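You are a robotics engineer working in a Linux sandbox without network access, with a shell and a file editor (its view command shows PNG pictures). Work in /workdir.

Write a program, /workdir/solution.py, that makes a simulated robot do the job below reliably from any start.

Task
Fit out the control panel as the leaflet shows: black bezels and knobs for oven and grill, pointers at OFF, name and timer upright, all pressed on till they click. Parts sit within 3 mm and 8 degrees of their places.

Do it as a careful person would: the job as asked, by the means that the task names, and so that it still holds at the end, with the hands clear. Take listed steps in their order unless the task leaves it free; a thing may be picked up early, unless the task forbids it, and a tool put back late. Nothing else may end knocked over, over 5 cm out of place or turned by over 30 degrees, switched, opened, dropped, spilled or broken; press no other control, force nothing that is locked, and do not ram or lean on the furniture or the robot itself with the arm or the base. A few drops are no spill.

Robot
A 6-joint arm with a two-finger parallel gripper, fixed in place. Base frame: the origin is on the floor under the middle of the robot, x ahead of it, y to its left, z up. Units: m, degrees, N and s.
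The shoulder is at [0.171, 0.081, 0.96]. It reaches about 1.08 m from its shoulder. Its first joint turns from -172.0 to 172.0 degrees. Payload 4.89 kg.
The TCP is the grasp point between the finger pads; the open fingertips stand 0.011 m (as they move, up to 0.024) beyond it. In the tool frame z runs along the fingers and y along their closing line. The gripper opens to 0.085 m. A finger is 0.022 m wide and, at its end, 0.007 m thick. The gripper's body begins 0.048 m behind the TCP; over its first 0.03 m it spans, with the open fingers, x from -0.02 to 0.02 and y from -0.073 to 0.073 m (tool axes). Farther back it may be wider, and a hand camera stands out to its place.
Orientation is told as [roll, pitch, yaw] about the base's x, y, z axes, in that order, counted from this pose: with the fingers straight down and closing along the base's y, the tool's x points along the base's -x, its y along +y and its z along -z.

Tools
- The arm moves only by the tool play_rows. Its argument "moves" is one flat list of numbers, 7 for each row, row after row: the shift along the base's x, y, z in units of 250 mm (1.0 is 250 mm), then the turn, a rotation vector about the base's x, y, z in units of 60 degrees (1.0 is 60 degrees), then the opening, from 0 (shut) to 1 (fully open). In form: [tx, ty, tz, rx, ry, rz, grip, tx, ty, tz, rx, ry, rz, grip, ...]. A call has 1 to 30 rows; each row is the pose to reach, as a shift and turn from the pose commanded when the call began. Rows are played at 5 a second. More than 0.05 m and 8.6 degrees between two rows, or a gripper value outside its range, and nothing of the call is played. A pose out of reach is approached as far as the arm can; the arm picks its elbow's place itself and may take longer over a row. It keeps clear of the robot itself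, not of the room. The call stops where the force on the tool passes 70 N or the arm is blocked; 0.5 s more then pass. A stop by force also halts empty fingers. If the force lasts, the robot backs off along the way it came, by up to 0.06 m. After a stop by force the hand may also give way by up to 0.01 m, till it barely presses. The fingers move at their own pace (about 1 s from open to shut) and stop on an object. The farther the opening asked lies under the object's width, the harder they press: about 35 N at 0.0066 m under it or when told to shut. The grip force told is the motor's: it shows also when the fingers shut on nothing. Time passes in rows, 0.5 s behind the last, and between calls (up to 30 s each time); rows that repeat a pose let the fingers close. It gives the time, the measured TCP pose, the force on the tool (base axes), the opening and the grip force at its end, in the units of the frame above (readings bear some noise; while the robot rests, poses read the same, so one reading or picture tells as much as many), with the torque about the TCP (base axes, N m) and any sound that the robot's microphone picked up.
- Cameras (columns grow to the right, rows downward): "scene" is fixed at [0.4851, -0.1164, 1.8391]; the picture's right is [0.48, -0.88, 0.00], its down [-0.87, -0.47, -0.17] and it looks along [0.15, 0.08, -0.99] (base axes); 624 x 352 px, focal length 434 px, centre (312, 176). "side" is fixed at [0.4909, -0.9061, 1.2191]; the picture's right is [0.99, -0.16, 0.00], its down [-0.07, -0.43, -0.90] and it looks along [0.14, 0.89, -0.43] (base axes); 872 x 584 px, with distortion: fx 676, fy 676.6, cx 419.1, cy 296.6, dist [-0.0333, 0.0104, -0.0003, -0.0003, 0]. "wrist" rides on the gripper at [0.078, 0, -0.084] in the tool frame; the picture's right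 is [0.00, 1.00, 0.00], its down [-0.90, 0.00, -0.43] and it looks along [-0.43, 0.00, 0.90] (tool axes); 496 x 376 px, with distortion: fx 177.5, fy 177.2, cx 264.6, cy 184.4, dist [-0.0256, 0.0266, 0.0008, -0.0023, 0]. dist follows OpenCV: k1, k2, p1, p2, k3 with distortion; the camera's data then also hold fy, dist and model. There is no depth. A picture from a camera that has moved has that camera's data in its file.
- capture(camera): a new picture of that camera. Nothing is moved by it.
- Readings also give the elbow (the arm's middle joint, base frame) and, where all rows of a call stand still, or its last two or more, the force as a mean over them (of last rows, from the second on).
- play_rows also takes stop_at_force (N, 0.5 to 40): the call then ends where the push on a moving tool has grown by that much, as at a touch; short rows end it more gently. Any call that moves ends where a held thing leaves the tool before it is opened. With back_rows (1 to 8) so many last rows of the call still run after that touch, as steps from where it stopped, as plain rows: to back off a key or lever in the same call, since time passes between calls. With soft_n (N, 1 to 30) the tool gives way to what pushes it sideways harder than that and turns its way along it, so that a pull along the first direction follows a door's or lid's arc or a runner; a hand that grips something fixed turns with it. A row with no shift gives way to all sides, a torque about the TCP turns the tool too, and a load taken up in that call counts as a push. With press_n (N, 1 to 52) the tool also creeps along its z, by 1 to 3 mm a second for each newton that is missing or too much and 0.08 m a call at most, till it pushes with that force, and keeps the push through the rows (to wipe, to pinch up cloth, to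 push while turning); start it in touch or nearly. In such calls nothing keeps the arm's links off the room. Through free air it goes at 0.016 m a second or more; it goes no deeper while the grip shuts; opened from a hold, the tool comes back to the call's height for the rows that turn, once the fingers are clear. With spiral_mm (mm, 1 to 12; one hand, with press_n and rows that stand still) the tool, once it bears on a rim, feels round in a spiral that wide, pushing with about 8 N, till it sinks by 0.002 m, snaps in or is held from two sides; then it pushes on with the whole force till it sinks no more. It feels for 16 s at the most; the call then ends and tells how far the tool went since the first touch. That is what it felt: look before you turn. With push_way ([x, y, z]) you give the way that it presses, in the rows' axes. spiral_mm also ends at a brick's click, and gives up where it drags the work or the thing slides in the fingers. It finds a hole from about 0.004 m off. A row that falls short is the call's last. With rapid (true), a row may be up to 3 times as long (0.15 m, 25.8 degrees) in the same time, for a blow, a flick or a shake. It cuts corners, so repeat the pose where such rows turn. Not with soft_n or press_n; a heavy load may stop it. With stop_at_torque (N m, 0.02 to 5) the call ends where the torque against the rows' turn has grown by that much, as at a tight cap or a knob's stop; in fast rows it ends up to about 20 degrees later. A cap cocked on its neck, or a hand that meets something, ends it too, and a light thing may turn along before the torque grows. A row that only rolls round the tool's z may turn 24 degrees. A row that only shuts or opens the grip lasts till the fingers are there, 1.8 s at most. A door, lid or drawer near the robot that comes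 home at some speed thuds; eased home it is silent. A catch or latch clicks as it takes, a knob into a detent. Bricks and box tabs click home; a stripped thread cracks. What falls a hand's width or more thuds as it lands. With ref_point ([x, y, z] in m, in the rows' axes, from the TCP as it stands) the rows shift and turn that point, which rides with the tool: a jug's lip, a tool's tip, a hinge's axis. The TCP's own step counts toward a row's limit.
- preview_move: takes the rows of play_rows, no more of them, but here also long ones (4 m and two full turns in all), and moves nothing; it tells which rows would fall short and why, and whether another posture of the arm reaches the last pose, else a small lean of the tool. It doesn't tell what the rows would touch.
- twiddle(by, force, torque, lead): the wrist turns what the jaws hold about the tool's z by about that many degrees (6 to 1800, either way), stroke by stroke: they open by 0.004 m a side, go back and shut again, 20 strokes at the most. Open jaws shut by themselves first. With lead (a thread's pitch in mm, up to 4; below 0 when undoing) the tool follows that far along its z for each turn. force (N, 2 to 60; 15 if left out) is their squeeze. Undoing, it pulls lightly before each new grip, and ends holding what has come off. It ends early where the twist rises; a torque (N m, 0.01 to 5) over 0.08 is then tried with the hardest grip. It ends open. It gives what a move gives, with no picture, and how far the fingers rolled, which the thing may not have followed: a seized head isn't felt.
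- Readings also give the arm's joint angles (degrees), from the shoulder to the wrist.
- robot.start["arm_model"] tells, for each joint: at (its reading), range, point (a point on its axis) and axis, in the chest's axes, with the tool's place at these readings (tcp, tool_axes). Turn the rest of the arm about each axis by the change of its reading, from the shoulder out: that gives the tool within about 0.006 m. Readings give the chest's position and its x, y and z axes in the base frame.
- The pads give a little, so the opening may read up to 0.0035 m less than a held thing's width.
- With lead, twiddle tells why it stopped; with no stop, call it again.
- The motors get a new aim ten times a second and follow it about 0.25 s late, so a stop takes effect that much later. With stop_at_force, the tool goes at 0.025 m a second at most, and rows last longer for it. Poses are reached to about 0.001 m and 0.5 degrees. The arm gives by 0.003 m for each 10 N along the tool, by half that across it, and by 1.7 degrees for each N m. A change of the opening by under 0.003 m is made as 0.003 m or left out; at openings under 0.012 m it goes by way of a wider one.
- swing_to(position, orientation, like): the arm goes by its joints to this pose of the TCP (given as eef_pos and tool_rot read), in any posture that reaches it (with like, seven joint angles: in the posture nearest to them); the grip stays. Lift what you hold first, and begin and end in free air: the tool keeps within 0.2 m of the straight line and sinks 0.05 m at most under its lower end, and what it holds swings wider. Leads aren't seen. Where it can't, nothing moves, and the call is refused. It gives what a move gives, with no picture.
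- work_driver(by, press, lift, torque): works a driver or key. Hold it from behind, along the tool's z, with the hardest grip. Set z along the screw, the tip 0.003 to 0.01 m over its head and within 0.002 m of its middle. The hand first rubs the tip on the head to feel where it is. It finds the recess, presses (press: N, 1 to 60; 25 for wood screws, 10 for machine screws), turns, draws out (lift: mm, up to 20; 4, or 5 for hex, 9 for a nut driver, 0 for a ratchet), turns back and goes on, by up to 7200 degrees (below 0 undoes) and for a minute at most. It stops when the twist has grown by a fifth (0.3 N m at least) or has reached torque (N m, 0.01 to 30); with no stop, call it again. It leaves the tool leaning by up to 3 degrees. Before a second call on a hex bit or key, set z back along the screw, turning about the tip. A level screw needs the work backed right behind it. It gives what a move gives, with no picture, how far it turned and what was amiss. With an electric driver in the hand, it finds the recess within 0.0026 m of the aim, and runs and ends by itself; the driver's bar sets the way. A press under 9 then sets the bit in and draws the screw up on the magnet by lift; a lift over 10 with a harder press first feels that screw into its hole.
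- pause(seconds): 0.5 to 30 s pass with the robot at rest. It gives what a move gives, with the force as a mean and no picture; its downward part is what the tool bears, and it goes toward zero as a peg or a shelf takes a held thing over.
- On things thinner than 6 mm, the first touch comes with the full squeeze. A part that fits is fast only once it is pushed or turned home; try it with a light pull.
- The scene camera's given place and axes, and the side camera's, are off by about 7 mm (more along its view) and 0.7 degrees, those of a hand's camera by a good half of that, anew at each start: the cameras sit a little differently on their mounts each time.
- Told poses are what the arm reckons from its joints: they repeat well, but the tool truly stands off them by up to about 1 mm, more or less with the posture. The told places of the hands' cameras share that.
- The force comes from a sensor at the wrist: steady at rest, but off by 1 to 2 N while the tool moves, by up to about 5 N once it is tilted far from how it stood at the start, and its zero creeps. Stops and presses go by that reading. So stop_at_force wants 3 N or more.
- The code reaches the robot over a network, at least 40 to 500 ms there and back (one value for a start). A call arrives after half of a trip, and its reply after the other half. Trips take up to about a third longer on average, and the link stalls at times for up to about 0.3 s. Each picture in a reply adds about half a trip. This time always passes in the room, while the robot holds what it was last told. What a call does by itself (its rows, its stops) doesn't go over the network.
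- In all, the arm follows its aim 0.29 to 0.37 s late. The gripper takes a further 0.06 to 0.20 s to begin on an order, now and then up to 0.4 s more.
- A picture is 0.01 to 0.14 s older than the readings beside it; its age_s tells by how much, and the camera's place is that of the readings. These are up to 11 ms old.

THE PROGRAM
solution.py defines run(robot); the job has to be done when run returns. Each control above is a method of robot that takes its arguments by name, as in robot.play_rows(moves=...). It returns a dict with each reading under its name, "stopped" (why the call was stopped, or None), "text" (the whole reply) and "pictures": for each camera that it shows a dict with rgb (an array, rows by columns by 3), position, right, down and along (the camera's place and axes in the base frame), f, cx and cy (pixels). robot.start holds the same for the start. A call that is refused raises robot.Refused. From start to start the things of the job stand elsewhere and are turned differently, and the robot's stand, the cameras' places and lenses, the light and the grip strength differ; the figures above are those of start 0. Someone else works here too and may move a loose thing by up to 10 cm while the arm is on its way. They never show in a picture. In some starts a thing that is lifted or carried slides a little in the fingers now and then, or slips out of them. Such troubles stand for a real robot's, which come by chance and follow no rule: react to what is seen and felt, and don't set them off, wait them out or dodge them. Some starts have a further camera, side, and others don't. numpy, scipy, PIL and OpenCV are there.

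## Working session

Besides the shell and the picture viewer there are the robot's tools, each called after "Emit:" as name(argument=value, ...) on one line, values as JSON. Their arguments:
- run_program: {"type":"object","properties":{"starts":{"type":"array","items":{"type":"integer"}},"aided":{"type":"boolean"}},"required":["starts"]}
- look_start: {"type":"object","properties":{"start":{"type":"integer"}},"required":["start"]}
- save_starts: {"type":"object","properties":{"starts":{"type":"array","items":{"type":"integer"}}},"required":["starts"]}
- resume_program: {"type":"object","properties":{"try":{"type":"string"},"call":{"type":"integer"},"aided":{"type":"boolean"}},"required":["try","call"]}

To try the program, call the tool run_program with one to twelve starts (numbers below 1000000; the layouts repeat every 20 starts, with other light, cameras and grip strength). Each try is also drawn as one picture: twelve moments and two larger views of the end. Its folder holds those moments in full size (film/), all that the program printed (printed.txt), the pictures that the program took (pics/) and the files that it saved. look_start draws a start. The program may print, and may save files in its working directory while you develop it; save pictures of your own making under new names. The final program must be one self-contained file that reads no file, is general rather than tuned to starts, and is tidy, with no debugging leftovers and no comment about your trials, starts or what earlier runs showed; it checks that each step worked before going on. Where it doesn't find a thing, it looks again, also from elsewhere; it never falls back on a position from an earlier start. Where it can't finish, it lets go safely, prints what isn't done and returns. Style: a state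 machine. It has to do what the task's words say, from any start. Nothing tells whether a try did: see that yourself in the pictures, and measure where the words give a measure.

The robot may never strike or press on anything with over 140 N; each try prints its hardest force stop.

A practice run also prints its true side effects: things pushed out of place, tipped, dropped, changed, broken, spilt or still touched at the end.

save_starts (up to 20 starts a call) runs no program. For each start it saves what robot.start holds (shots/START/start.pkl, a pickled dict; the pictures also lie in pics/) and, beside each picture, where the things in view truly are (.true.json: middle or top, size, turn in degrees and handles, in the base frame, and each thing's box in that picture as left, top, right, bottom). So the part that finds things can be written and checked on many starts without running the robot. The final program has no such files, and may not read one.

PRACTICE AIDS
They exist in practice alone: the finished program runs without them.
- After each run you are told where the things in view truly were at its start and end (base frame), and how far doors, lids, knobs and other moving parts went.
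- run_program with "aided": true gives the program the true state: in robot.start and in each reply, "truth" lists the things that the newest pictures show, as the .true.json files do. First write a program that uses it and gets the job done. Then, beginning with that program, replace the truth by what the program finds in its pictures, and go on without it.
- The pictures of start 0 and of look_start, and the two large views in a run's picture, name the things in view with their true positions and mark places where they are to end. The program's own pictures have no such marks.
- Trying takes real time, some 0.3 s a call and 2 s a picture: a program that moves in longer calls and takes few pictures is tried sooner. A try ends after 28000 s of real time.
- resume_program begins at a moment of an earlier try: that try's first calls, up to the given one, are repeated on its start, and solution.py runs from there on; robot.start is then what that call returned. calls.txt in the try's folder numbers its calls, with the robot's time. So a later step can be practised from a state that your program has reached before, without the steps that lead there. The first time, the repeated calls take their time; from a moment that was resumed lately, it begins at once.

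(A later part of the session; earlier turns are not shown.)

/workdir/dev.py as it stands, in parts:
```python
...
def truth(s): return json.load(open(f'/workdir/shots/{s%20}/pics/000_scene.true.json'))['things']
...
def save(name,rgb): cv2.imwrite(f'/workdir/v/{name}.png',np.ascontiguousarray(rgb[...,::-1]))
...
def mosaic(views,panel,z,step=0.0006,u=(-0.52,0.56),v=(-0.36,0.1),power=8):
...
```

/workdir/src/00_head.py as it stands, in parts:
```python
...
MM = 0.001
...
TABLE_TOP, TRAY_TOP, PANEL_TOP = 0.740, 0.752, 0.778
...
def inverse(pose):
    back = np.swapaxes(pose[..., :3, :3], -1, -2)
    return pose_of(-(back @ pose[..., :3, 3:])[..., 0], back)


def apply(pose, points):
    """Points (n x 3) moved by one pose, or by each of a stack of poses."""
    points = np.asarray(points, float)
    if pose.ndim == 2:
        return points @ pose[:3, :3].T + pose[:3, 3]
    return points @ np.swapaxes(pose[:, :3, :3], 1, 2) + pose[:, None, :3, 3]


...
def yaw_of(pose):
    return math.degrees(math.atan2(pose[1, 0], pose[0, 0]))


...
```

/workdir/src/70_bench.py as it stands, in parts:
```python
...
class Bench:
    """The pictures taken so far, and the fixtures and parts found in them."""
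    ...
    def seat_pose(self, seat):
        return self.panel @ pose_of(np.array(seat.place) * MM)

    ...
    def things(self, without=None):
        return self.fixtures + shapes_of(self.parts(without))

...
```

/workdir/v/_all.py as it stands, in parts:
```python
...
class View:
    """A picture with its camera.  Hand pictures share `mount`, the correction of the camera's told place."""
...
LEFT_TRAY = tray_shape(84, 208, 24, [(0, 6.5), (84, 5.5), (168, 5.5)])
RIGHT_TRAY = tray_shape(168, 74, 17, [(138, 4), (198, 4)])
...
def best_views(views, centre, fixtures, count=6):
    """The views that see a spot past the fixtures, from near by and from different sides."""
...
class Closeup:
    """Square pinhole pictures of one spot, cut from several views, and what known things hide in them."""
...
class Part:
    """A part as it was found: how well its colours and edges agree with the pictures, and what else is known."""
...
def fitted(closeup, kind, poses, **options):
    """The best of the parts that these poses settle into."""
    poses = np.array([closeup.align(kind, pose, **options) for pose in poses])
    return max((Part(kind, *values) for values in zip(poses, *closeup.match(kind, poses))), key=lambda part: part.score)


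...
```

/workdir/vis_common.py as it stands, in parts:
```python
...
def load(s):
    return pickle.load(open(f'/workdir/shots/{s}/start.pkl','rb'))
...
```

```bash
cd /workdir; tail -n +40 src/47_*; grep -v '^    call' runs/009_start44/log.txt | cut -c1-220 | awk 'NR>22' | grep -v 'local panel' | head -330
```

```text
    """Redness, pallor and lightness of colours, relative to the colour of the trays' felt."""
    red, green, blue = np.moveaxis(np.log((colours + 8) / np.float32(felt + 8)), -1, 0)
    return np.stack([red - green, red + blue - 2 * green, green], -1)


@cache
def likelihoods():
    """How likely each cell of tones is for each material."""
    cells = TONE_LOW + TONE_STEP * (np.indices(TONE_CELLS).reshape(3, -1).T + 0.5)
    table = np.zeros((len(cells), KNOWN), np.float32)
    for material, share, mean, spread in SWATCHES:
        table[:, material] += share * np.exp(-0.5 * (((cells - mean) / spread) ** 2).sum(1)) / np.prod(spread) / 15.75
    return table


def part_evidence(colours, ground, felt):
    """From -1 to 1 for each material of the parts: whether the pixels show it rather than the ground expected."""
    tone = tones(colours, felt)
    glaring_wood = (ground == WOOD) & (colours[..., 0] > 250) & (colours[..., 2] < 180) & (tone[..., 2] < 0.62)
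    tone[colours.min(-1) > 235] = GLARE
    cell = np.clip((tone - TONE_LOW) / TONE_STEP, 0, np.subtract(TONE_CELLS, 1)).astype(np.int32)
    likely = likelihoods()[np.ravel_multi_index(np.moveaxis(cell, -1, 0), TONE_CELLS)]
    usual = np.take_along_axis(likely, np.minimum(ground, ENAMEL)[..., None], -1)
    usual += 0.1 * likely[..., WOOD:].sum(-1, keepdims=True)
    odds = np.log((likely[..., :WOOD] + 0.02) / (usual + 0.1 * likely[..., :WOOD].max(-1, keepdims=True) + 0.02))
    return np.clip(odds / 2, -1, 1) * ((ground != KNOWN) & ~glaring_wood)[..., None]
    found brass bezel (612.1 -38.0 756.5) 0.00 0.88 0.69 True True
64s cpu35 LOOK button at 105 mm along the panel
    still red lamp 0.70 0.39 0.97
    still button 0.73 0.51 2.9
    part button (706.6 162.6 764.0) tilt 0.00 yaw -1.6 0.78 0.53 True True d001_look_button.png
101s cpu42 GRASP button at 105 mm along the panel pinch0 cost0.8 lean0>0 open34 rise0.0
113s cpu43 CARRY button at 105 mm along the panel
    hand button shift (3.0 -0.00 -2.3) turn (-0.00 3.3 -0.00) -0.07 0.43 d002_hand_button.png
118s cpu43 INSERT button at 105 mm along the panel
    time_s: 125.0 | eef_pos: [0.787, -0.141, 0.8022] | tool_rot: [0.1, 0.1, 91.2] | force: [-0.8, 0.1, 2.8] | mean force: [-1.55, 0.05, 7.42] | ft_torque: [-0.04, -0.06, 0.0] | gripper_width: 0.0216 | finger_force: 30.3 
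    inserted (-2.2 -0.07 1.8)
127s cpu43 PRESS button at 105 mm along the panel
    pressed 30 (0.34 -0.22 -0.92) 1
136s cpu43 CHOOSE button at 105 mm along the panel
136s cpu44 LOOK timer at 105 mm along the panel
    still timer frame 0.79 0.71 0.93
    still brass knob 0.86 0.58 1.5
    still timer 0.60 0.58 1.8
    part timer (674.2 -283.2 763.0) tilt 0.00 yaw -89.9 0.60 0.60 True True d003_look_timer.png
144s cpu47 GRASP timer at 105 mm along the panel pinch0 cost0.8 lean0>0 open42 rise0.0
153s cpu48 CARRY timer at 105 mm along the panel
    hand timer shift (-2.2 0.00 2.9) turn (-0.00 -2.9 -0.00) 0.23 0.48 d004_hand_timer.png
157s cpu48 INSERT timer at 105 mm along the panel
    time_s: 161.7 | eef_pos: [0.8521, -0.1391, 0.8011] | tool_rot: [0.0, 0.1, -88.8] | force: [-0.7, -0.8, 1.3] | mean force: [-3.4, 0.29, 6.11] | ft_torque: [0.09, -0.01, 0.0] | gripper_width: 0.0299 | finger_force: 30.
    inserted (-1.0 -0.01 2.0)
164s cpu48 PRESS timer at 105 mm along the panel
    pressed 30 (-0.24 -0.06 -1.0) 0
    pressed 45 (-0.24 0.04 -1.1) 0
175s cpu48 SEARCH timer at 105 mm along the panel
186s cpu55 CHOOSE timer at 105 mm along the panel
186s cpu55 SURVEY timer at 105 mm along the panel
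256s cpu76 CHOOSE timer at 105 mm along the panel
    found orange lamp (674.3 -13.1 765.3) 0.00 0.71 0.49 True True
    found red lamp (696.8 135.8 759.9) 90.0 0.58 0.39 True True
    found brass bezel (708.0 357.6 754.4) 24.3 0.79 0.58 False True
    found timer frame (674.3 -363.3 757.5) 0.00 0.74 0.74 True True
    found brass knob (597.0 -295.8 766.0) 0.00 0.76 0.56 True True
    found brass knob (596.6 -378.3 766.1) 0.00 0.76 0.55 True True
    found black knob (597.0 -210.5 766.1) 0.00 0.81 0.59 True True
    found black knob (597.2 -463.6 766.0) 0.00 0.78 0.55 True True
    found name plate (679.6 -485.7 763.0) 0.00 0.44 0.62 True True
    found brass bezel (565.9 234.8 756.5) 0.00 0.71 0.71 True True
    found brass knob (597.1 -126.7 766.1) 0.00 0.81 0.58 True True
    found brass knob (674.7 -200.2 766.0) 0.00 0.76 0.57 True True
    found brass knob (675.0 -127.4 766.0) 0.00 0.74 0.54 True True
    found brass bezel (596.0 71.0 756.5) 0.00 0.87 0.77 True True
    found black bezel (595.9 155.1 756.5) 0.00 0.81 0.64 True True
    found black bezel (673.8 238.8 756.5) 0.00 0.78 0.70 True True
    found brass bezel (612.1 -38.2 756.5) 0.00 0.88 0.70 True True
256s cpu76 SURVEY timer at 105 mm along the panel
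340s cpu104 CHOOSE timer at 105 mm along the panel
    found orange lamp (673.5 -13.0 765.3) 0.00 0.69 0.49 True True
    found red lamp (696.5 135.6 759.9) 90.0 0.59 0.35 True True
    found timer frame (674.1 -363.2 757.5) 0.00 0.74 0.71 True True
    found name plate (679.1 -485.3 763.0) 0.00 0.57 0.65 True True
    found brass knob (597.1 -126.9 766.0) 0.00 0.73 0.56 True True
    found brass knob (597.1 -295.8 766.0) 0.00 0.81 0.55 True True
    found black knob (597.2 -463.4 766.0) 0.00 0.81 0.52 True True
    found black knob (596.9 -210.6 766.0) 0.00 0.79 0.58 True True
    found brass knob (674.9 -127.4 766.1) 0.00 0.71 0.57 True True
    found brass bezel (707.8 357.6 754.4) 24.0 0.79 0.57 False True
    found brass knob (674.6 -200.1 766.1) 0.00 0.79 0.59 True True
    found brass bezel (565.8 234.9 756.5) 0.00 0.73 0.72 True True
    found brass knob (596.7 -378.4 766.0) 0.00 0.79 0.56 True True
    found brass bezel (572.9 366.6 755.4) 25.7 0.81 0.58 False True
    found black bezel (673.8 238.8 756.5) 0.00 0.83 0.66 True True
    found black bezel (595.9 154.9 756.5) 0.00 0.80 0.69 True True
    found brass bezel (595.9 70.9 756.5) 0.00 0.75 0.74 True True
    found brass bezel (612.2 -38.0 756.5) 0.00 0.73 0.67 True True
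340s cpu104 SURVEY timer at 105 mm along the panel
430s cpu135 CHOOSE timer at 105 mm along the panel
    found orange lamp (674.1 -13.3 765.3) 0.00 0.70 0.48 True True
    found red lamp (696.6 135.6 759.9) 90.0 0.58 0.39 True True
    found name plate (679.0 -485.5 763.0) 0.00 0.57 0.65 True True
    found brass knob (597.1 -126.7 766.1) 0.00 0.79 0.51 True True
    found timer frame (674.3 -363.1 757.5) 0.00 0.70 0.74 True True
    found brass bezel (565.8 234.8 756.5) 0.00 0.79 0.67 True True
    found brass knob (674.4 -200.0 766.0) 0.00 0.67 0.58 True True
    found black knob (597.0 -463.5 766.1) 0.00 0.81 0.53 True True
    found brass knob (597.1 -295.7 766.0) 0.00 0.86 0.54 True True
    found brass bezel (707.8 357.5 754.5) 24.4 0.73 0.55 False True
    found black knob (597.0 -210.7 766.0) 0.00 0.78 0.55 True True
    found brass knob (596.7 -378.4 766.1) 0.00 0.83 0.55 True True
    found brass bezel (595.9 70.9 756.5) 0.00 0.82 0.74 True True
    found brass knob (675.1 -127.4 766.0) 0.00 0.83 0.58 True True
    found black bezel (595.8 155.0 756.5) 0.00 0.79 0.67 True True
    found brass bezel (573.0 366.6 755.0) 25.3 0.78 0.59 False True
    found black bezel (673.8 238.8 756.5) 0.00 0.80 0.66 True True
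    found brass bezel (611.9 -38.1 756.5) 0.00 0.86 0.68 True True
430s cpu139 LOOK red lamp at 260 mm along the panel
    still red lamp 0.70 0.36 0.91
    part red lamp (696.6 135.5 759.9) tilt 90.0 yaw -84.0 0.63 0.37 True True d005_look_red_lamp.png
468s cpu142 GRASP red lamp at 260 mm along the panel pinch0 cost5.5 lean53>38 open24 rise4.0
478s cpu142 CHOOSE red lamp at 260 mm along the panel
478s cpu145 LOOK red lamp at 260 mm along the panel
    still red lamp 0.68 0.37 1.1
    part red lamp (696.6 135.7 759.9) tilt 90.0 yaw -83.7 0.68 0.35 True True d006_look_red_lamp.png
487s cpu151 GRASP red lamp at 260 mm along the panel pinch0 cost6.1 lean0>0 open28 REST
498s cpu152 CARRY red lamp at 260 mm along the panel
    hand red lamp shift (-0.60 -0.00 -1.1) turn (0.00 2.8 0.00) 0.51 0.37 d007_hand_red_lamp.png
504s cpu152 SET_DOWN red lamp at 260 mm along the panel
508s cpu152 CHOOSE red lamp at 260 mm along the panel
508s cpu154 LOOK red lamp at 260 mm along the panel
    still brass bezel 0.81 0.56 1.3
    still red lamp 0.57 0.40 1.7
    part red lamp (657.0 403.1 747.9) tilt 90.0 yaw -178.4 0.57 0.38 True True d008_look_red_lamp.png
521s cpu158 GRASP red lamp at 260 mm along the panel pinch0 cost3.6 lean52>38 open28 rise0.0
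530s cpu158 CARRY red lamp at 260 mm along the panel
    hand red lamp shift (-3.9 -0.00 5.8) turn (0.00 2.5 0.00) 0.03 0.60 d009_hand_red_lamp.png
537s cpu159 INSERT red lamp at 260 mm along the panel
    time_s: 546.8 | eef_pos: [0.8615, -0.2846, 0.8034] | tool_rot: [1.1, -38.3, -29.7] | force: [-0.3, -1.3, 1.8] | mean force: [-0.34, -1.46, 8.99] | ft_torque: [0.39, 0.08, 0.19] | gripper_width: 0.0148 | finger_force:
    inserted (-2.7 0.47 3.8)
549s cpu159 PRESS red lamp at 260 mm along the panel
    pressed 30 (0.37 -0.72 -1.7) 1
557s cpu159 CHOOSE red lamp at 260 mm along the panel
557s cpu161 LOOK orange lamp at 190 mm along the panel
    still orange lamp 0.73 0.55 1.1
    still brass bezel 0.66 0.75 1.8
    part orange lamp (673.9 -13.0 765.4) tilt 0.00 yaw 97.3 0.73 0.50 True True d010_look_orange_lamp.png
565s cpu167 GRASP orange lamp at 190 mm along the panel pinch0 cost0.8 lean0>0 open28 rise0.0
576s cpu167 CARRY orange lamp at 190 mm along the panel
    hand orange lamp shift (0.12 0.00 0.26) turn (-0.00 -2.6 0.00) 0.33 0.43 d011_hand_orange_lamp.png
581s cpu167 INSERT orange lamp at 190 mm along the panel
    time_s: 589.6 | eef_pos: [0.8771, -0.2231, 0.8032] | tool_rot: [0.6, -0.6, -43.8] | force: [1.3, 0.4, 1.4] | mean force: [-2.52, 0.42, 8.64] | ft_torque: [-0.07, 0.04, 0.02] | gripper_width: 0.0155 | finger_force: 30
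    inserted (-1.1 0.51 2.4)
592s cpu167 PRESS orange lamp at 190 mm along the panel
    pressed 30 (0.15 -0.40 -1.5) 1
599s cpu168 CHOOSE orange lamp at 190 mm along the panel
599s cpu168 LOOK name plate at -120 mm along the panel
    still name plate 0.47 0.70 3.0
    part name plate (678.9 -485.5 763.0) tilt 0.00 yaw -104.7 0.48 0.66 True True d012_look_name_plate.png
606s cpu171 GRASP name plate at -120 mm along the panel pinch1 cost0.7 lean0>0 open85 rise0.0
615s cpu171 CARRY name plate at -120 mm along the panel
    hand name plate shift (7.0 0.00 -7.1) turn (-0.00 7.8 -0.00) 0.40 0.64 d013_hand_name_plate.png
621s cpu172 INSERT name plate at -120 mm along the panel
    time_s: 628.7 | eef_pos: [0.8718, 0.0868, 0.7925] | tool_rot: [0.0, 0.3, 1.0] | force: [-0.1, 0.1, 1.1] | mean force: [-0.39, 1.3, 8.34] | ft_torque: [0.01, -0.02, 0.02] | gripper_width: 0.0799 | finger_force: 30.2 |
    inserted (1.0 0.49 2.5)
632s cpu172 PRESS name plate at -120 mm along the panel
    pressed 30 (0.36 -0.21 -0.72) 1
639s cpu172 CHOOSE name plate at -120 mm along the panel
639s cpu173 LOOK black bezel at 260 mm along the panel
    still black bezel 0.82 0.64 0.75
    part black bezel (595.9 154.9 756.5) tilt 0.00 yaw 9.7 0.72 0.68 True True d014_look_black_bezel.png
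646s cpu178 GRASP black bezel at 260 mm along the panel pinch0 cost0.8 lean0>0 open66 rise0.0
657s cpu178 CARRY black bezel at 260 mm along the panel
    hand black bezel shift (-0.66 0.00 1.1) turn (0.00 -0.39 0.00) 0.63 0.54 d015_hand_black_bezel.png
662s cpu179 INSERT black bezel at 260 mm along the panel
    time_s: 673.0 | eef_pos: [0.8081, -0.2949, 0.798] | tool_rot: [0.1, 0.1, 46.1] | force: [0.4, 0.4, 1.2] | mean force: [-2.13, 0.52, 7.99] | ft_torque: [-0.03, 0.02, 0.01] | gripper_width: 0.0536 | finger_force: 30.0 
    inserted (-2.1 -0.01 0.00)
675s cpu179 PRESS black bezel at 260 mm along the panel
    pressed 30 (0.25 -0.25 -0.74) 0
684s cpu179 CHOOSE black bezel at 260 mm along the panel
684s cpu181 LOOK black bezel at 190 mm along the panel
    still black bezel 0.84 0.64 0.64
    part black bezel (673.9 238.8 756.5) tilt 0.00 yaw 43.4 0.72 0.68 True True d016_look_black_bezel.png
693s cpu186 GRASP black bezel at 190 mm along the panel pinch0 cost0.8 lean0>0 open66 rise0.0
703s cpu186 CARRY black bezel at 190 mm along the panel
    hand black bezel shift (0.07 -0.00 0.62) turn (-0.00 -0.14 -0.00) 0.53 0.38 d017_hand_black_bezel.png
708s cpu186 INSERT black bezel at 190 mm along the panel
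    time_s: 717.2 | eef_pos: [0.8068, -0.2248, 0.7985] | tool_rot: [0.0, -0.4, 16.4] | force: [0.4, -0.9, 1.0] | mean force: [-1.58, 0.02, 7.81] | ft_torque: [0.01, 0.0, 0.03] | gripper_width: 0.0526 | finger_force: 30.6
    inserted (-1.8 0.34 0.40)
720s cpu186 PRESS black bezel at 190 mm along the panel
    pressed 30 (0.23 0.37 -0.34) 0
727s cpu186 CHOOSE black bezel at 190 mm along the panel
727s cpu188 LOOK brass bezel at 20 mm along the panel
    still brass bezel 0.79 0.77 0.49
    part brass bezel (595.9 70.7 756.5) tilt 0.00 yaw -51.0 0.82 0.77 True True d018_look_brass_bezel.png
735s cpu194 GRASP brass bezel at 20 mm along the panel pinch0 cost0.8 lean0>0 open66 rise0.0
746s cpu194 CARRY brass bezel at 20 mm along the panel
    hand brass bezel shift (-1.6 -0.00 2.1) turn (0.00 -2.5 0.00) 0.52 0.62 d019_hand_brass_bezel.png
752s cpu194 INSERT brass bezel at 20 mm along the panel
    time_s: 761.8 | eef_pos: [0.8024, -0.0556, 0.798] | tool_rot: [0.0, 0.2, 122.0] | force: [-0.1, 0.3, 1.0] | mean force: [-1.9, 1.05, 7.86] | ft_torque: [-0.02, -0.02, -0.01] | gripper_width: 0.0536 | finger_force: 30
    inserted (-1.9 0.06 -0.20)
764s cpu194 PRESS brass bezel at 20 mm along the panel
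    pressed 30 (-0.31 -0.28 -1.3) 0
774s cpu194 CHOOSE brass bezel at 20 mm along the panel
774s cpu196 LOOK brass bezel at -50 mm along the panel
    still brass bezel 0.79 0.71 0.52
    part brass bezel (612.0 -38.2 756.5) tilt 0.00 yaw -158.8 0.83 0.72 True True d020_look_brass_bezel.png
782s cpu203 GRASP brass bezel at -50 mm along the panel pinch0 cost0.9 lean0>0 open66 rise0.0
794s cpu203 CARRY brass bezel at -50 mm along the panel
    hand brass bezel shift (0.01 -0.00 -0.76) turn (0.00 -0.08 0.00) 0.44 0.55 d021_hand_brass_bezel.png
800s cpu203 INSERT brass bezel at -50 mm along the panel
    time_s: 822.0 | eef_pos: [0.8017, 0.015, 0.7981] | tool_rot: [-0.1, -0.5, -177.9] | force: [-10.1, 6.1, 8.3] | mean force: [-1.75, 0.27, 7.54] | ft_torque: [0.23, 0.14, -0.05] | gripper_width: 0.0536 | finger_force: 
    inserted (-0.36 0.33 0.31)
825s cpu203 PRESS brass bezel at -50 mm along the panel
    pressed 30 (0.17 0.24 -0.84) 0
837s cpu203 CHOOSE brass bezel at -50 mm along the panel
837s cpu205 LOOK brass bezel at -120 mm along the panel
    still brass bezel 0.77 0.69 0.48
    part brass bezel (565.9 234.8 756.5) tilt 0.00 yaw 41.5 0.72 0.71 True True d022_look_brass_bezel.png
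845s cpu211 GRASP brass bezel at -120 mm along the panel pinch0 cost0.9 lean0>0 open66 rise0.0
857s cpu212 CARRY brass bezel at -120 mm along the panel
    hand brass bezel shift (0.37 0.00 0.22) turn (0.00 -0.68 -0.00) 0.47 0.54 d023_hand_brass_bezel.png
861s cpu212 INSERT brass bezel at -120 mm along the panel
    inserted (-0.81 -0.05 0.10)
867s cpu212 PRESS brass bezel at -120 mm along the panel
    pressed 30 (0.44 1.3 -0.44) 0
874s cpu212 CHOOSE brass bezel at -120 mm along the panel
874s cpu214 LOOK brass bezel at -190 mm along the panel
    still brass bezel 0.78 0.59 1.6
    part brass bezel (572.6 367.1 755.2) tilt 24.6 yaw -41.7 0.79 0.58 False True d024_look_brass_bezel.png
884s cpu220 GRASP brass bezel at -190 mm along the panel pinch0 cost1.1 lean17>7 open66 rise0.0
895s cpu220 CARRY brass bezel at -190 mm along the panel
    hand brass bezel shift (-2.7 0.00 1.4) turn (-0.00 -1.9 -0.00) 0.49 0.51 d025_hand_brass_bezel.png
903s cpu220 INSERT brass bezel at -190 mm along the panel
    time_s: 924.0 | eef_pos: [0.7972, 0.1587, 0.7997] | tool_rot: [0.4, -7.1, -91.0] | force: [9.4, 2.5, 7.0] | mean force: [0.56, 0.44, 7.74] | ft_torque: [0.06, -0.01, 0.03] | gripper_width: 0.0526 | finger_force: 28.3
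    inserted (-1.9 2.0 1.8)
927s cpu220 PRESS brass bezel at -190 mm along the panel
    pressed 30 (-0.19 0.38 -0.54) 0
936s cpu220 CHOOSE brass bezel at -190 mm along the panel
936s cpu222 LOOK brass bezel at -260 mm along the panel
    still brass bezel 0.83 0.58 1.6
    part brass bezel (708.7 357.8 754.1) tilt 23.5 yaw -125.1 0.83 0.54 False True d026_look_brass_bezel.png
946s cpu227 GRASP brass bezel at -260 mm along the panel pinch0 cost1.0 lean16>7 open66 rise0.0
956s cpu227 CARRY brass bezel at -260 mm along the panel
    hand brass bezel shift (-1.6 -0.00 0.44) turn (-0.00 -0.80 -0.00) 0.50 0.49 d027_hand_brass_bezel.png
962s cpu227 INSERT brass bezel at -260 mm along the panel
    time_s: 971.9 | eef_pos: [0.7927, 0.2258, 0.7999] | tool_rot: [0.6, -7.5, -55.0] | force: [0.3, 0.3, 0.7] | mean force: [-1.18, -0.19, 7.78] | ft_torque: [0.04, -0.04, 0.0] | gripper_width: 0.0518 | finger_force: 30.
    inserted (-3.8 -0.16 4.8)
974s cpu227 PRESS brass bezel at -260 mm along the panel
    pressed 30 (0.09 -0.20 -0.54) 0
983s cpu227 CHOOSE brass bezel at -260 mm along the panel
983s cpu229 LOOK timer frame at 105 mm along the panel
    still timer frame 0.70 0.71 0.79
    part timer frame (674.1 -363.1 757.5) tilt 0.00 yaw 0.09 0.72 0.74 True True d028_look_timer_frame.png
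992s cpu232 GRASP timer frame at 105 mm along the panel pinch0 cost0.6 lean0>0 open55 rise0.0
1002s cpu233 CARRY timer frame at 105 mm along the panel
    hand timer frame shift (-1.9 -0.00 1.0) turn (-0.00 -1.3 -0.00) 0.18 0.60 d029_hand_timer_frame.png
1007s cpu233 INSERT timer frame at 105 mm along the panel
    inserted (-0.54 0.29 1.5)
1012s cpu233 PRESS timer frame at 105 mm along the panel
    pressed 30 (-0.83 0.07 -0.59) 1
1021s cpu233 CHOOSE timer frame at 105 mm along the panel
1021s cpu234 LOOK black knob at 260 mm along the panel
    still brass knob 0.85 0.55 2.1
    still black knob 0.79 0.56 0.52
    part black knob (596.8 -210.6 766.1) tilt 0.00 yaw -55.1 0.79 0.57 True True d030_look_black_knob.png
1028s cpu235 GRASP black knob at 260 mm along the panel pinch0 cost0.9 lean0>0 open25 rise0.0
1034s cpu235 CARRY black knob at 260 mm along the panel
    hand black knob shift (-1.0 0.00 0.07) turn (0.00 -2.7 0.00) -0.03 0.39 d031_hand_black_knob.png
1038s cpu236 INSERT black knob at 260 mm along the panel
    time_s: 1048.2 | eef_pos: [0.8118, -0.2949, 0.8289] | tool_rot: [0.3, -0.5, 1.2] | force: [0.6, 0.3, 1.1] | mean force: [-3.23, 0.93, 7.09] | ft_torque: [-0.01, 0.01, 0.01] | gripper_width: 0.013 | finger_force: 31.0
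    inserted (-2.3 0.25 1.6)
1050s cpu236 PRESS black knob at 260 mm along the panel
    pressed 30 (0.05 -0.05 -0.42) 1
1057s cpu236 CHOOSE black knob at 260 mm along the panel
1057s cpu236 LOOK black knob at 190 mm along the panel
    still black knob 0.79 0.54 0.38
    part black knob (596.9 -463.6 766.1) tilt 0.00 yaw -110.1 0.82 0.55 True True d032_look_black_knob.png
1064s cpu240 GRASP black knob at 190 mm along the panel pinch0 cost0.9 lean0>0 open25 rise0.0
1072s cpu240 CARRY black knob at 190 mm along the panel
    hand black knob shift (0.35 0.00 -2.2) turn (0.00 -3.4 -0.00) -0.01 0.28 d033_hand_black_knob.png
1078s cpu240 INSERT black knob at 190 mm along the panel
    time_s: 1093.6 | eef_pos: [0.8098, -0.2229, 0.8293] | tool_rot: [-2.9, -2.0, 1.6] | force: [0.0, 0.0, 1.5] | mean force: [-1.84, 0.59, 7.86] | ft_torque: [0.01, 0.04, 0.01] | gripper_width: 0.013 | finger_force: 31.4
    inserted (-2.5 2.3 2.5)
1097s cpu240 PRESS black knob at 190 mm along the panel
    pressed 30 (0.43 -0.43 -0.42) 1
1103s cpu240 CHOOSE black knob at 190 mm along the panel
1103s cpu241 LOOK brass knob at 20 mm along the panel
    still brass knob 0.86 0.60 1.2
    part brass knob (674.4 -200.1 766.0) tilt 0.00 yaw -159.2 0.70 0.58 True True d034_look_brass_knob.png
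1111s cpu244 GRASP brass knob at 20 mm along the panel pinch0 cost0.9 lean0>0 open25 rise0.0
1119s cpu244 CARRY brass knob at 20 mm along the panel
1122s cpu244 SEARCH brass knob at 20 mm along the panel
    still brass knob 0.58 0.63 1.0
    still brass knob -0.98 -0.00 1.9
    still brass knob 0.71 0.58 0.47
1134s cpu251 CHOOSE brass knob at 20 mm along the panel
1134s cpu252 LOOK brass knob at 20 mm along the panel
    still brass knob 0.85 0.62 0.71
    still brass knob 0.80 0.59 1.4
    still brass knob 0.81 0.49 1.1
    part brass knob (644.8 -132.9 766.1) tilt 0.00 yaw -106.1 0.85 0.62 True True d035_look_brass_knob.png
1146s cpu254 GRASP brass knob at 20 mm along the panel pinch0 cost0.9 lean0>0 open25 rise0.0
1153s cpu254 CARRY brass knob at 20 mm along the panel
    hand brass knob shift (-1.4 0.00 2.0) turn (0.00 -2.3 -0.00) -0.02 0.37 d036_hand_brass_knob.png
1157s cpu254 INSERT brass knob at 20 mm along the panel
    time_s: 1166.3 | eef_pos: [0.8066, -0.0554, 0.8298] | tool_rot: [0.1, -0.7, 1.3] | force: [-0.2, 0.8, 1.3] | mean force: [-3.26, -0.22, 7.55] | ft_torque: [-0.05, -0.01, 0.01] | gripper_width: 0.013 | finger_force: 3
    inserted (-1.7 -0.18 1.8)
1168s cpu254 PRESS brass knob at 20 mm along the panel
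    pressed 30 (-0.01 -0.08 -0.42) 1
1175s cpu254 CHOOSE brass knob at 20 mm along the panel
1175s cpu255 LOOK brass knob at -50 mm along the panel
    still brass knob 0.81 0.62 0.45
    part brass knob (596.5 -378.6 766.0) tilt 0.00 yaw -29.5 0.78 0.64 True True d037_look_brass_knob.png
1182s cpu257 GRASP brass knob at -50 mm along the panel pinch0 cost0.9 lean0>0 open25 rise0.0
1190s cpu258 CARRY brass knob at -50 mm along the panel
    hand brass knob shift (0.91 0.00 -1.4) turn (-0.00 0.26 0.00) -0.03 0.37 d038_hand_brass_knob.png
1196s cpu258 INSERT brass knob at -50 mm along the panel
    time_s: 1204.4 | eef_pos: [0.8043, 0.0156, 0.8298] | tool_rot: [-0.7, -1.0, 1.3] | force: [-0.2, -1.2, 1.1] | mean force: [-2.15, 1.05, 6.34] | ft_torque: [0.11, -0.01, 0.01] | gripper_width: 0.013 | finger_force: 30
    inserted (-2.5 0.84 1.8)
1207s cpu258 PRESS brass knob at -50 mm along the panel
    pressed 30 (0.37 0.34 -0.42) 1
1214s cpu258 CHOOSE brass knob at -50 mm along the panel
1214s cpu259 LOOK brass knob at -120 mm along the panel
    still brass knob 0.82 0.60 0.79
    part brass knob (597.0 -295.8 766.1) tilt 0.00 yaw -124.6 0.77 0.60 True True d039_look_brass_knob.png
1221s cpu260 GRASP brass knob at -120 mm along the panel pinch0 cost0.9 lean0>0 open25 rise0.0
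1228s cpu260 CARRY brass knob at -120 mm along the panel
    hand brass knob shift (-0.64 0.00 2.8) turn (-0.00 0.38 -0.00) 0.00 0.35 d040_hand_brass_knob.png
1233s cpu260 INSERT brass knob at -120 mm along the panel
    time_s: 1242.8 | eef_pos: [0.8029, 0.0845, 0.8319] | tool_rot: [0.4, -1.1, 1.2] | force: [-0.4, 1.2, 1.6] | mean force: [-2.47, 0.58, 6.78] | ft_torque: [0.0, 0.01, -0.01] | gripper_width: 0.013 | finger_force: 30.6 
    inserted (-1.6 -0.23 3.9)
1245s cpu260 PRESS brass knob at -120 mm along the panel
    pressed 30 (0.44 -0.24 -0.42) 1
1251s cpu260 CHOOSE brass knob at -120 mm along the panel
1251s cpu261 LOOK brass knob at -190 mm along the panel
    still brass knob 0.88 0.57 0.85
    part brass knob (688.1 -184.5 766.0) tilt 0.00 yaw -151.2 0.74 0.56 True True d041_look_brass_knob.png
1259s cpu265 GRASP brass knob at -190 mm along the panel pinch0 cost0.9 lean0>0 open25 rise0.0
1268s cpu266 CARRY brass knob at -190 mm along the panel
    hand brass knob shift (-0.74 0.00 1.1) turn (-0.00 -1.7 0.00) -0.00 0.38 d042_hand_brass_knob.png
1273s cpu266 INSERT brass knob at -190 mm along the panel
    time_s: 1281.3 | eef_pos: [0.8022, 0.1546, 0.8301] | tool_rot: [0.5, -0.8, 1.7] | force: [-0.4, 0.4, 0.9] | mean force: [-1.91, -0.73, 6.76] | ft_torque: [0.03, -0.04, 0.0] | gripper_width: 0.013 | finger_force: 31.1
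    inserted (-1.1 -0.12 1.8)
1284s cpu266 PRESS brass knob at -190 mm along the panel
    pressed 30 (0.01 0.58 -0.32) 1
1290s cpu266 CHOOSE brass knob at -190 mm along the panel
1290s cpu267 LOOK brass knob at -260 mm along the panel
    still brass knob 0.69 0.59 0.81
    part brass knob (597.0 -126.8 766.1) tilt 0.00 yaw -70.2 0.74 0.61 True True d043_look_brass_knob.png
1297s cpu269 GRASP brass knob at -260 mm along the panel pinch0 cost0.9 lean0>0 open25 rise0.0
1305s cpu270 CARRY brass knob at -260 mm along the panel
    hand brass knob shift (-1.6 -0.00 1.7) turn (-0.00 -1.9 -0.00) -0.01 0.40 d044_hand_brass_knob.png
1310s cpu270 INSERT brass knob at -260 mm along the panel
    time_s: 1319.2 | eef_pos: [0.8003, 0.2244, 0.8294] | tool_rot: [0.4, -1.2, 1.5] | force: [0.2, 0.1, 2.4] | mean force: [-2.94, -0.34, 6.5] | ft_torque: [0.07, 0.06, 0.01] | gripper_width: 0.013 | finger_force: 31.2 |
    inserted (-2.1 -0.32 1.7)
1322s cpu270 PRESS brass knob at -260 mm along the panel
    pressed 30 (0.39 0.50 -0.42) 1
```

```bash
cd /workdir; ls runs/009_start44 | grep -v '^d0' ; awk '/^1111s/,/^1134s/' runs/009_start44/log.txt | cut -c1-260; awk '/^468s/,/^478s/' runs/009_start44/log.txt | cut -c1-260; grep 'local panel' runs/009_start44/log.txt
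```

```text
bench.pkl
calls.txt
film
film.png
log.txt
pics
printed.txt
solution.py
1111s cpu244 GRASP brass knob at 20 mm along the panel pinch0 cost0.9 lean0>0 open25 rise0.0
    call 1  err (0.51 -0.17 0.31) 0.32 F (-0.70 -0.40 0.50) w 24.8 
    call 9 {'stop_at_force': 7} err (-0.49 0.43 0.11) 0.51 F (-0.40 0.10 1.3) w 24.8 
    call 1  err (0.00 0.10 0.20) 0.14 F (-0.40 -0.20 1.6) w 13.0 
1119s cpu244 CARRY brass knob at 20 mm along the panel
    call 4 {'stop_at_force': 15} err (0.10 -0.10 -0.30) 0.14 F (0.50 0.00 -0.10) w 13.0 
    call 11  err (-85.7 -96.9 5.1) 45.8 F (-0.60 -0.20 0.60) w 0.00 stopped in row 5: the held thing left the tool; the commanded pose is now the measured one
1122s cpu244 SEARCH brass knob at 20 mm along the panel
    call 7  err (-0.40 0.30 -0.10) 0.22 F (-0.30 -0.30 0.80) w 85.0 
    call 4  err (0.50 0.60 -0.40) 0.32 F (0.20 0.00 0.60) w 85.0 
    call 4  err (-0.20 -0.30 0.50) 0.45 F (-0.20 -0.60 0.80) w 85.0 
    call 5  err (0.10 -0.40 -0.20) 0.36 F (0.60 0.20 0.80) w 85.0 
    call 4  err (-0.40 -0.40 -0.30) 0.28 F (-0.50 -0.10 0.30) w 85.0 
    call 4  err (0.20 0.10 0.80) 0.37 F (-0.40 0.40 0.80) w 85.0 
    still brass knob 0.58 0.63 1.0
    still brass knob -0.98 -0.00 1.9
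    still brass knob 0.71 0.58 0.47
1134s cpu251 CHOOSE brass knob at 20 mm along the panel
468s cpu142 GRASP red lamp at 260 mm along the panel pinch0 cost5.5 lean53>38 open24 rise4.0
    call 1  err (0.15 -0.18 -0.65) 0.22 F (-0.10 -2.5 2.8) w 23.8 
    call 8 {'stop_at_force': 7} err (0.15 0.42 3.1) 0.44 F (1.0 -2.8 9.1) w 23.8 
    call 1  err (0.00 -0.10 -0.10) 0.13 F (1.4 -2.4 8.9) w 24.1 
    call 1  err (-0.71 -0.24 -2.3) 0.44 F (-0.60 -2.6 2.1) w 23.8 
478s cpu142 CHOOSE red lamp at 260 mm along the panel
    local panel 3 (1.6 0.56 0.00) -1.1
    local panel 2 (-0.20 -0.51 0.00) -0.05
    local panel 3 (-0.42 -0.65 0.00) -0.01
    local panel 5 (0.02 -0.20 0.00) 0.00
    local panel 9 (0.16 -0.19 0.00) -0.07
    local panel 3 (-0.50 0.46 0.00) -0.39
    local panel 2 (-0.26 -0.02 0.00) -0.20
    local panel 0 (0.00 0.00 0.00) 0.00
    local panel 6 (0.07 0.09 0.00) 0.07
    local panel 0 (0.00 0.00 0.00) 0.00
    local panel 3 (-0.00 -0.35 0.00) -0.07
    local panel 0 (0.00 0.00 0.00) 0.00
    local panel 3 (0.12 -0.35 0.00) -0.04
    local panel 3 (-0.07 -0.04 0.00) -0.10
    local panel 4 (-0.13 -0.10 0.00) -0.13
    local panel 4 (0.10 0.36 0.00) -0.07
    local panel 6 (0.29 0.18 0.00) -0.19
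    local panel 2 (0.07 -0.14 0.00) -0.09
    local panel 5 (0.47 1.2 0.00) -0.25
    local panel 2 (-0.04 0.91 0.00) 0.03
```

```bash
cd /workdir; awk '/^1175s/,/^1214s/' runs/009_start44/log.txt | cut -c1-220; cat dev.py | head -80; head -c 1500 runs/009_start44/printed.txt
```

```text
1175s cpu254 CHOOSE brass knob at 20 mm along the panel
1175s cpu255 LOOK brass knob at -50 mm along the panel
    call 9  err (0.06 -0.65 0.85) 0.47 F (0.50 0.10 1.4) w 24.8 
    call 5  err (-0.29 0.67 -0.45) 0.37 F (0.30 -0.10 0.90) w 24.8 
    call 4  err (0.21 -0.31 -0.09) 0.36 F (-0.10 0.40 1.1) w 24.8 
    still brass knob 0.81 0.62 0.45
    part brass knob (596.5 -378.6 766.0) tilt 0.00 yaw -29.5 0.78 0.64 True True d037_look_brass_knob.png
1182s cpu257 GRASP brass knob at -50 mm along the panel pinch0 cost0.9 lean0>0 open25 rise0.0
    call 1  err (0.51 -0.00 0.01) 0.38 F (0.00 0.00 0.70) w 24.8 
    call 9 {'stop_at_force': 7} err (-0.19 0.50 0.61) 0.18 F (-0.60 -0.40 0.40) w 24.8 
    call 1  err (0.00 0.00 -0.10) 0.14 F (-0.40 0.00 0.50) w 13.0 
1190s cpu258 CARRY brass knob at -50 mm along the panel
    call 4 {'stop_at_force': 15} err (0.10 -0.30 -0.30) 0.10 F (-0.70 -0.10 0.20) w 13.0 
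    call 14  err (0.13 -0.66 -0.00) 0.23 F (-0.10 0.40 0.40) w 13.0 
    hand brass knob shift (0.91 0.00 -1.4) turn (-0.00 0.26 0.00) -0.03 0.37 d038_hand_brass_knob.png
    local panel 6 (0.29 0.18 0.00) -0.19
1196s cpu258 INSERT brass knob at -50 mm along the panel
    call 7 {'stop_at_force': 5} err (-0.27 -0.56 11.9) 0.23 F (-0.90 0.10 -0.10) w 13.0 stopped in row 4: the force on the tool changed by as much as was asked; the commanded pose now lies on the row's line, as far along
    call 6 {'press_n': 10, 'spiral_mm': 5} err (-2.2 1.4 -10.1) 1.1 F (-0.20 -1.2 1.1) w 13.0 stopped in row 6: it sank and bears again, or is held from two sides; the commanded pose is now the measured one
    time_s: 1204.4 | eef_pos: [0.8043, 0.0156, 0.8298] | tool_rot: [-0.7, -1.0, 1.3] | force: [-0.2, -1.2, 1.1] | mean force: [-2.15, 1.05, 6.34] | ft_torque: [0.11, -0.01, 0.01] | gripper_width: 0.013 | finger_force: 30
    inserted (-2.5 0.84 1.8)
    call 1  err (0.10 0.90 -0.30) 0.00 F (0.00 0.00 1.0) w 25.2 
    call 1  err (-0.49 -0.37 0.30) 0.00 F (0.10 0.20 0.10) w 25.2 
1207s cpu258 PRESS brass knob at -50 mm along the panel
    call 2  err (0.27 0.34 0.18) 0.29 F (0.00 0.00 0.60) w 0.00 
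    call 8 {'stop_at_force': 4} err (0.07 0.24 4.9) 0.16 F (0.20 -0.20 1.7) w 0.00 stopped in row 8: the force on the tool changed by as much as was asked; the commanded pose now lies on the row's line, as far along as t
    call 6 {'press_n': 30} err (0.30 0.10 -1.3) 0.10 F (-8.0 1.2 30.7) w 0.00  heard: snap
    pressed 30 (0.37 0.34 -0.42) 1
    call 1  err (0.00 -0.20 -15.4) 0.10 F (0.30 -0.30 0.60) w 0.00 
1214s cpu258 CHOOSE brass knob at -50 mm along the panel
import glob, pickle, json, sys, time
import numpy as np, cv2
_src=''.join(open(f).read() for f in sorted(glob.glob('/workdir/src/[0-9]*.py')))
open('/workdir/v/_all.py','w').write(_src)
exec(compile(_src,'/workdir/v/_all.py','exec'))
def truth(s): return json.load(open(f'/workdir/shots/{s%20}/pics/000_scene.true.json'))['things']
def survey(s):
    d=glob.glob(f'/workdir/runs/00[78]_start{20+s}')[0]
    panel,out=pickle.load(open(d+'/out.pkl','rb'))
    mount=np.eye(4)
    views=[View(p,t,o,mount) for tag,p,t,o in out]
    for v,o in zip(views,out): v.tag=o[0]
    return panel,views,mount
def save(name,rgb): cv2.imwrite(f'/workdir/v/{name}.png',np.ascontiguousarray(rgb[...,::-1]))
def calibrated(s):
    panel,views,mount=survey(s)
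    p,m=pickle.load(open('/workdir/v/cal.pkl','rb'))[s]
    mount[:]=m
    return p,views,mount
def mosaic(views,panel,z,step=0.0006,u=(-0.52,0.56),v=(-0.36,0.1),power=8):
    c=panel@pose_of(((u[0]+u[1])/2,(v[0]+v[1])/2,z-PANEL_TOP))
    g=plane_grid(c,(u[1]-u[0])/2,(v[1]-v[0])/2,step)
    best=np.zeros(g.shape[:2]); img=np.zeros(g.shape,np.uint8)
    for vw in views:
        col,seen=vw.sample(g)
        w=(-unit(g-vw.camera[:3,3])[...,2])*seen
        m=w>best; img[m]=col[m]; best[m]=w[m]
    return img[::-1]
def draw(cu,items,zoom=3):
    im=cv2.resize(np.clip(cu.colours,0,255).astype(np.uint8),None,fx=zoom,fy=zoom,interpolation=cv2.INTER_CUBIC)
    for shape,pose in items:
        a=shape.seen_from(pose,cu.eyes); pts=shape.aspects[0][a]@pose[:3,:3].T+pose[:3,3]
        px,_,ok=cu.locate(cu.matrices,pts)
        for p in px[ok]:
            x,y=np.round((p+0.5)*zoom-0.5).astype(int); im[max(y,0):y+1+(zoom>2),max(x,0):x+1+(zoom>2)]=(0,255,255)
    return np.hstack(np.split(im,len(cu.eyes)))
def stack(rows):
    w=max(r.shape[1] for r in rows)
    return np.vstack([np.pad(r,((0,0),(0,w-r.shape[1]),(0,0))) for r in rows])
def fixtures(s,p):
    tr=pickle.load(open('/workdir/v/trays.pkl','rb'))[s]
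    return [(TABLE,pose_of((min(tr[0][0,3],tr[1][0,3])-0.115,p[1,3],TABLE_TOP))),(PANEL,p),(LEFT_TRAY,tr[0]),(RIGHT_TRAY,tr[1]),(LEAFLET,p)]
COUNT={k:1 for k in KINDS}; COUNT.update({BLACK_BEZEL:2,BLACK_KNOB:2,BRASS_BEZEL:5,BRASS_KNOB:5})
BYNAME={k.name:k for k in KINDS}
def load_parts(s): return [Part(BYNAME[n],*r) for n,*r in pickle.load(open(f'/workdir/v/parts{s}.pkl','rb'))]
def gallery(items,nv=3,zoom=3,radius=None,cols=3,name='a'):
    cells=[]; cache={}
    for s,q in items:
        if s not in cache:
            p,views,m=calibrated(s); cache={s:(p,views[1:],fixtures(s,p))}
        p,views,fx=cache[s]
        cu=Closeup(best_views(views,q.middle,fx,nv),q.middle,radius or q.kind.radius*1.5,fx,None)
        im=draw(cu,[(q.kind,q.pose)],zoom).copy(); im=np.pad(im,((0,0),(0,cu.size*zoom*nv-im.shape[1]+4),(0,0)))
        cv2.putText(im,f'{s} {q.kind.name} c{q.colour:.2f} e{q.edges:.2f} t{angle_between(q.pose[:3,2],UP):.0f} z{(q.middle[2]-.74)*1000:.1f} {"L"*q.level}{"?"*(not q.legible)}',(2,12),0,0.42,(255,255,255)); cells.append(im)
    while len(cells)%cols: cells.append(0*cells[0])
    save(name,np.vstack([np.hstack(cells[i:i+cols]) for i in range(0,len(cells),cols)]))
2s cpu1 SURVEY 
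175s cpu48 SEARCH timer at 105 mm along the panel
186s cpu55 SURVEY timer at 105 mm along the panel
256s cpu76 SURVEY timer at 105 mm along the panel
340s cpu104 SURVEY timer at 105 mm along the panel
1122s cpu244 SEARCH brass knob at 20 mm along the panel
1328s cpu270 INSPECT  rss501
undone ['timer at 105 mm along the panel'] tries [1, 16, 3, 1, 1, 1, 1, 1, 1, 1, 1, 1, 1, 1, 1, 2, 1, 1, 1, 1]
```

```bash
cd /workdir; export OMP_NUM_THREADS=1 OPENBLAS_NUM_THREADS=1; cat >> dev.py <<'EOF'
def load_bench(d):
    o=pickle.load(open(d+'/bench.pkl','rb')); b=Bench(); b.panel,b.mount,b.felt=o['panel'],o['mount'],o['felt']
    b.trays=list(zip((LEFT_TRAY,RIGHT_TRAY),o['trays']))
    for w in o['views']:
        v=View.__new__(View); v.__dict__.update(w); v.cover=None; b.views.append(v)
    return b
def dev_note(*a): pass
EOF
cat > t20.py <<'EOF'
from dev import *
b=load_bench('runs/009_start44'); print(b.panel[:3,3], yaw_of(b.panel), len(b.views))
T=truth(4)
for t in T: print(t) if 'anel' in t['name'] or 'pindle' in t['name'] else None
views=b.views[-6:]
for s in b.seats: s.filled=True
for s in b.seats:
    s.filled=False
    q=Part(s.kind,b.seat_pose(s)); vs=best_views(views,q.middle,b.fixtures)
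    cu=Closeup(vs,q.middle,q.kind.radius+0.012,b.things(),b.felt)
    f=fitted(cu,q.kind,[q.pose],freedom=np.eye(6)[[0,1,5]])
    print(s,len(vs),(apply(inverse(b.panel),f.pose[:3,3])/MM).round(1),round(yaw_of(f.pose)-yaw_of(b.panel),1),round(f.colour,2),round(f.edges,2))
    s.filled=True
save('a',np.vstack([mosaic(views,b.panel,PANEL_TOP+0.009,0.0004,(-0.31,0.31),(-0.08,0.08)),mosaic(b.views[:30],b.panel,PANEL_TOP,0.0004,(-0.31,0.31),(-0.08,0.08))]))
EOF
python3 t20.py
```

```text
[ 0.82362385 -0.03484949  0.778     ] -88.6300396003212 207
{'name': 'blue control panel', 'centre': [0.824, -0.034, 0.77], 'size': [0.598, 0.14, 0.06], 'yaw': -89.0, 'tilt': 0, 'foot_top_z': [0.74, 0.8], 'box': [181, 83, 421, 161]}
button at 105 mm along the panel 3 [105.1 -38.9   0. ] -0.7 0.28 0.54
timer at 105 mm along the panel 3 [105.1  26.2 -12. ] 0.1 0.0 0.73
red lamp at 260 mm along the panel 2 [260.1  49.9   0. ] 2.9 0.23 0.43
orange lamp at 190 mm along the panel 1 [190.   49.7   0. ] -1.0 0.44 0.45
name plate at -120 mm along the panel 2 [-120.7   50.4    0. ] 0.3 0.68 0.75
black bezel at 260 mm along the panel 3 [260.1 -21.8   0. ] -1.1 0.7 0.61
black bezel at 190 mm along the panel 2 [189.8 -21.7   0. ] 0.8 0.69 0.63
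brass bezel at 20 mm along the panel 3 [ 19.9 -21.9   0. ] 2.3 0.55 0.71
brass bezel at -50 mm along the panel 3 [-50.1 -20.8   0. ] -3.5 0.7 0.69
brass bezel at -120 mm along the panel 3 [-119.9  -21.2    0. ] 0.0 0.58 0.74
brass bezel at -190 mm along the panel 2 [-190.   -21.8    0. ] 5.3 0.53 0.76
brass bezel at -260 mm along the panel 1 [-260.2  -21.3    0. ] -1.5 0.77 0.82
timer frame at 105 mm along the panel 2 [105.   25.8   0. ] 0.1 0.27 0.68
black knob at 260 mm along the panel 3 [260.  -21.4   9. ] -0.9 0.09 0.49
black knob at 190 mm along the panel 2 [190.  -21.1   9. ] -1.2 0.09 0.44
brass knob at 20 mm along the panel 3 [ 19.8 -21.    9. ] -0.6 0.04 0.49
brass knob at -50 mm along the panel 2 [-50.1 -21.2   9. ] -1.6 0.02 0.56
brass knob at -120 mm along the panel 2 [-119.7  -21.2    9. ] -0.3 0.05 0.48
brass knob at -190 mm along the panel 2 [-190.2  -21.     9. ] 0.0 -0.01 0.54
brass knob at -260 mm along the panel 1 [-259.9  -21.2    9. ] -1.1 0.01 0.64
```

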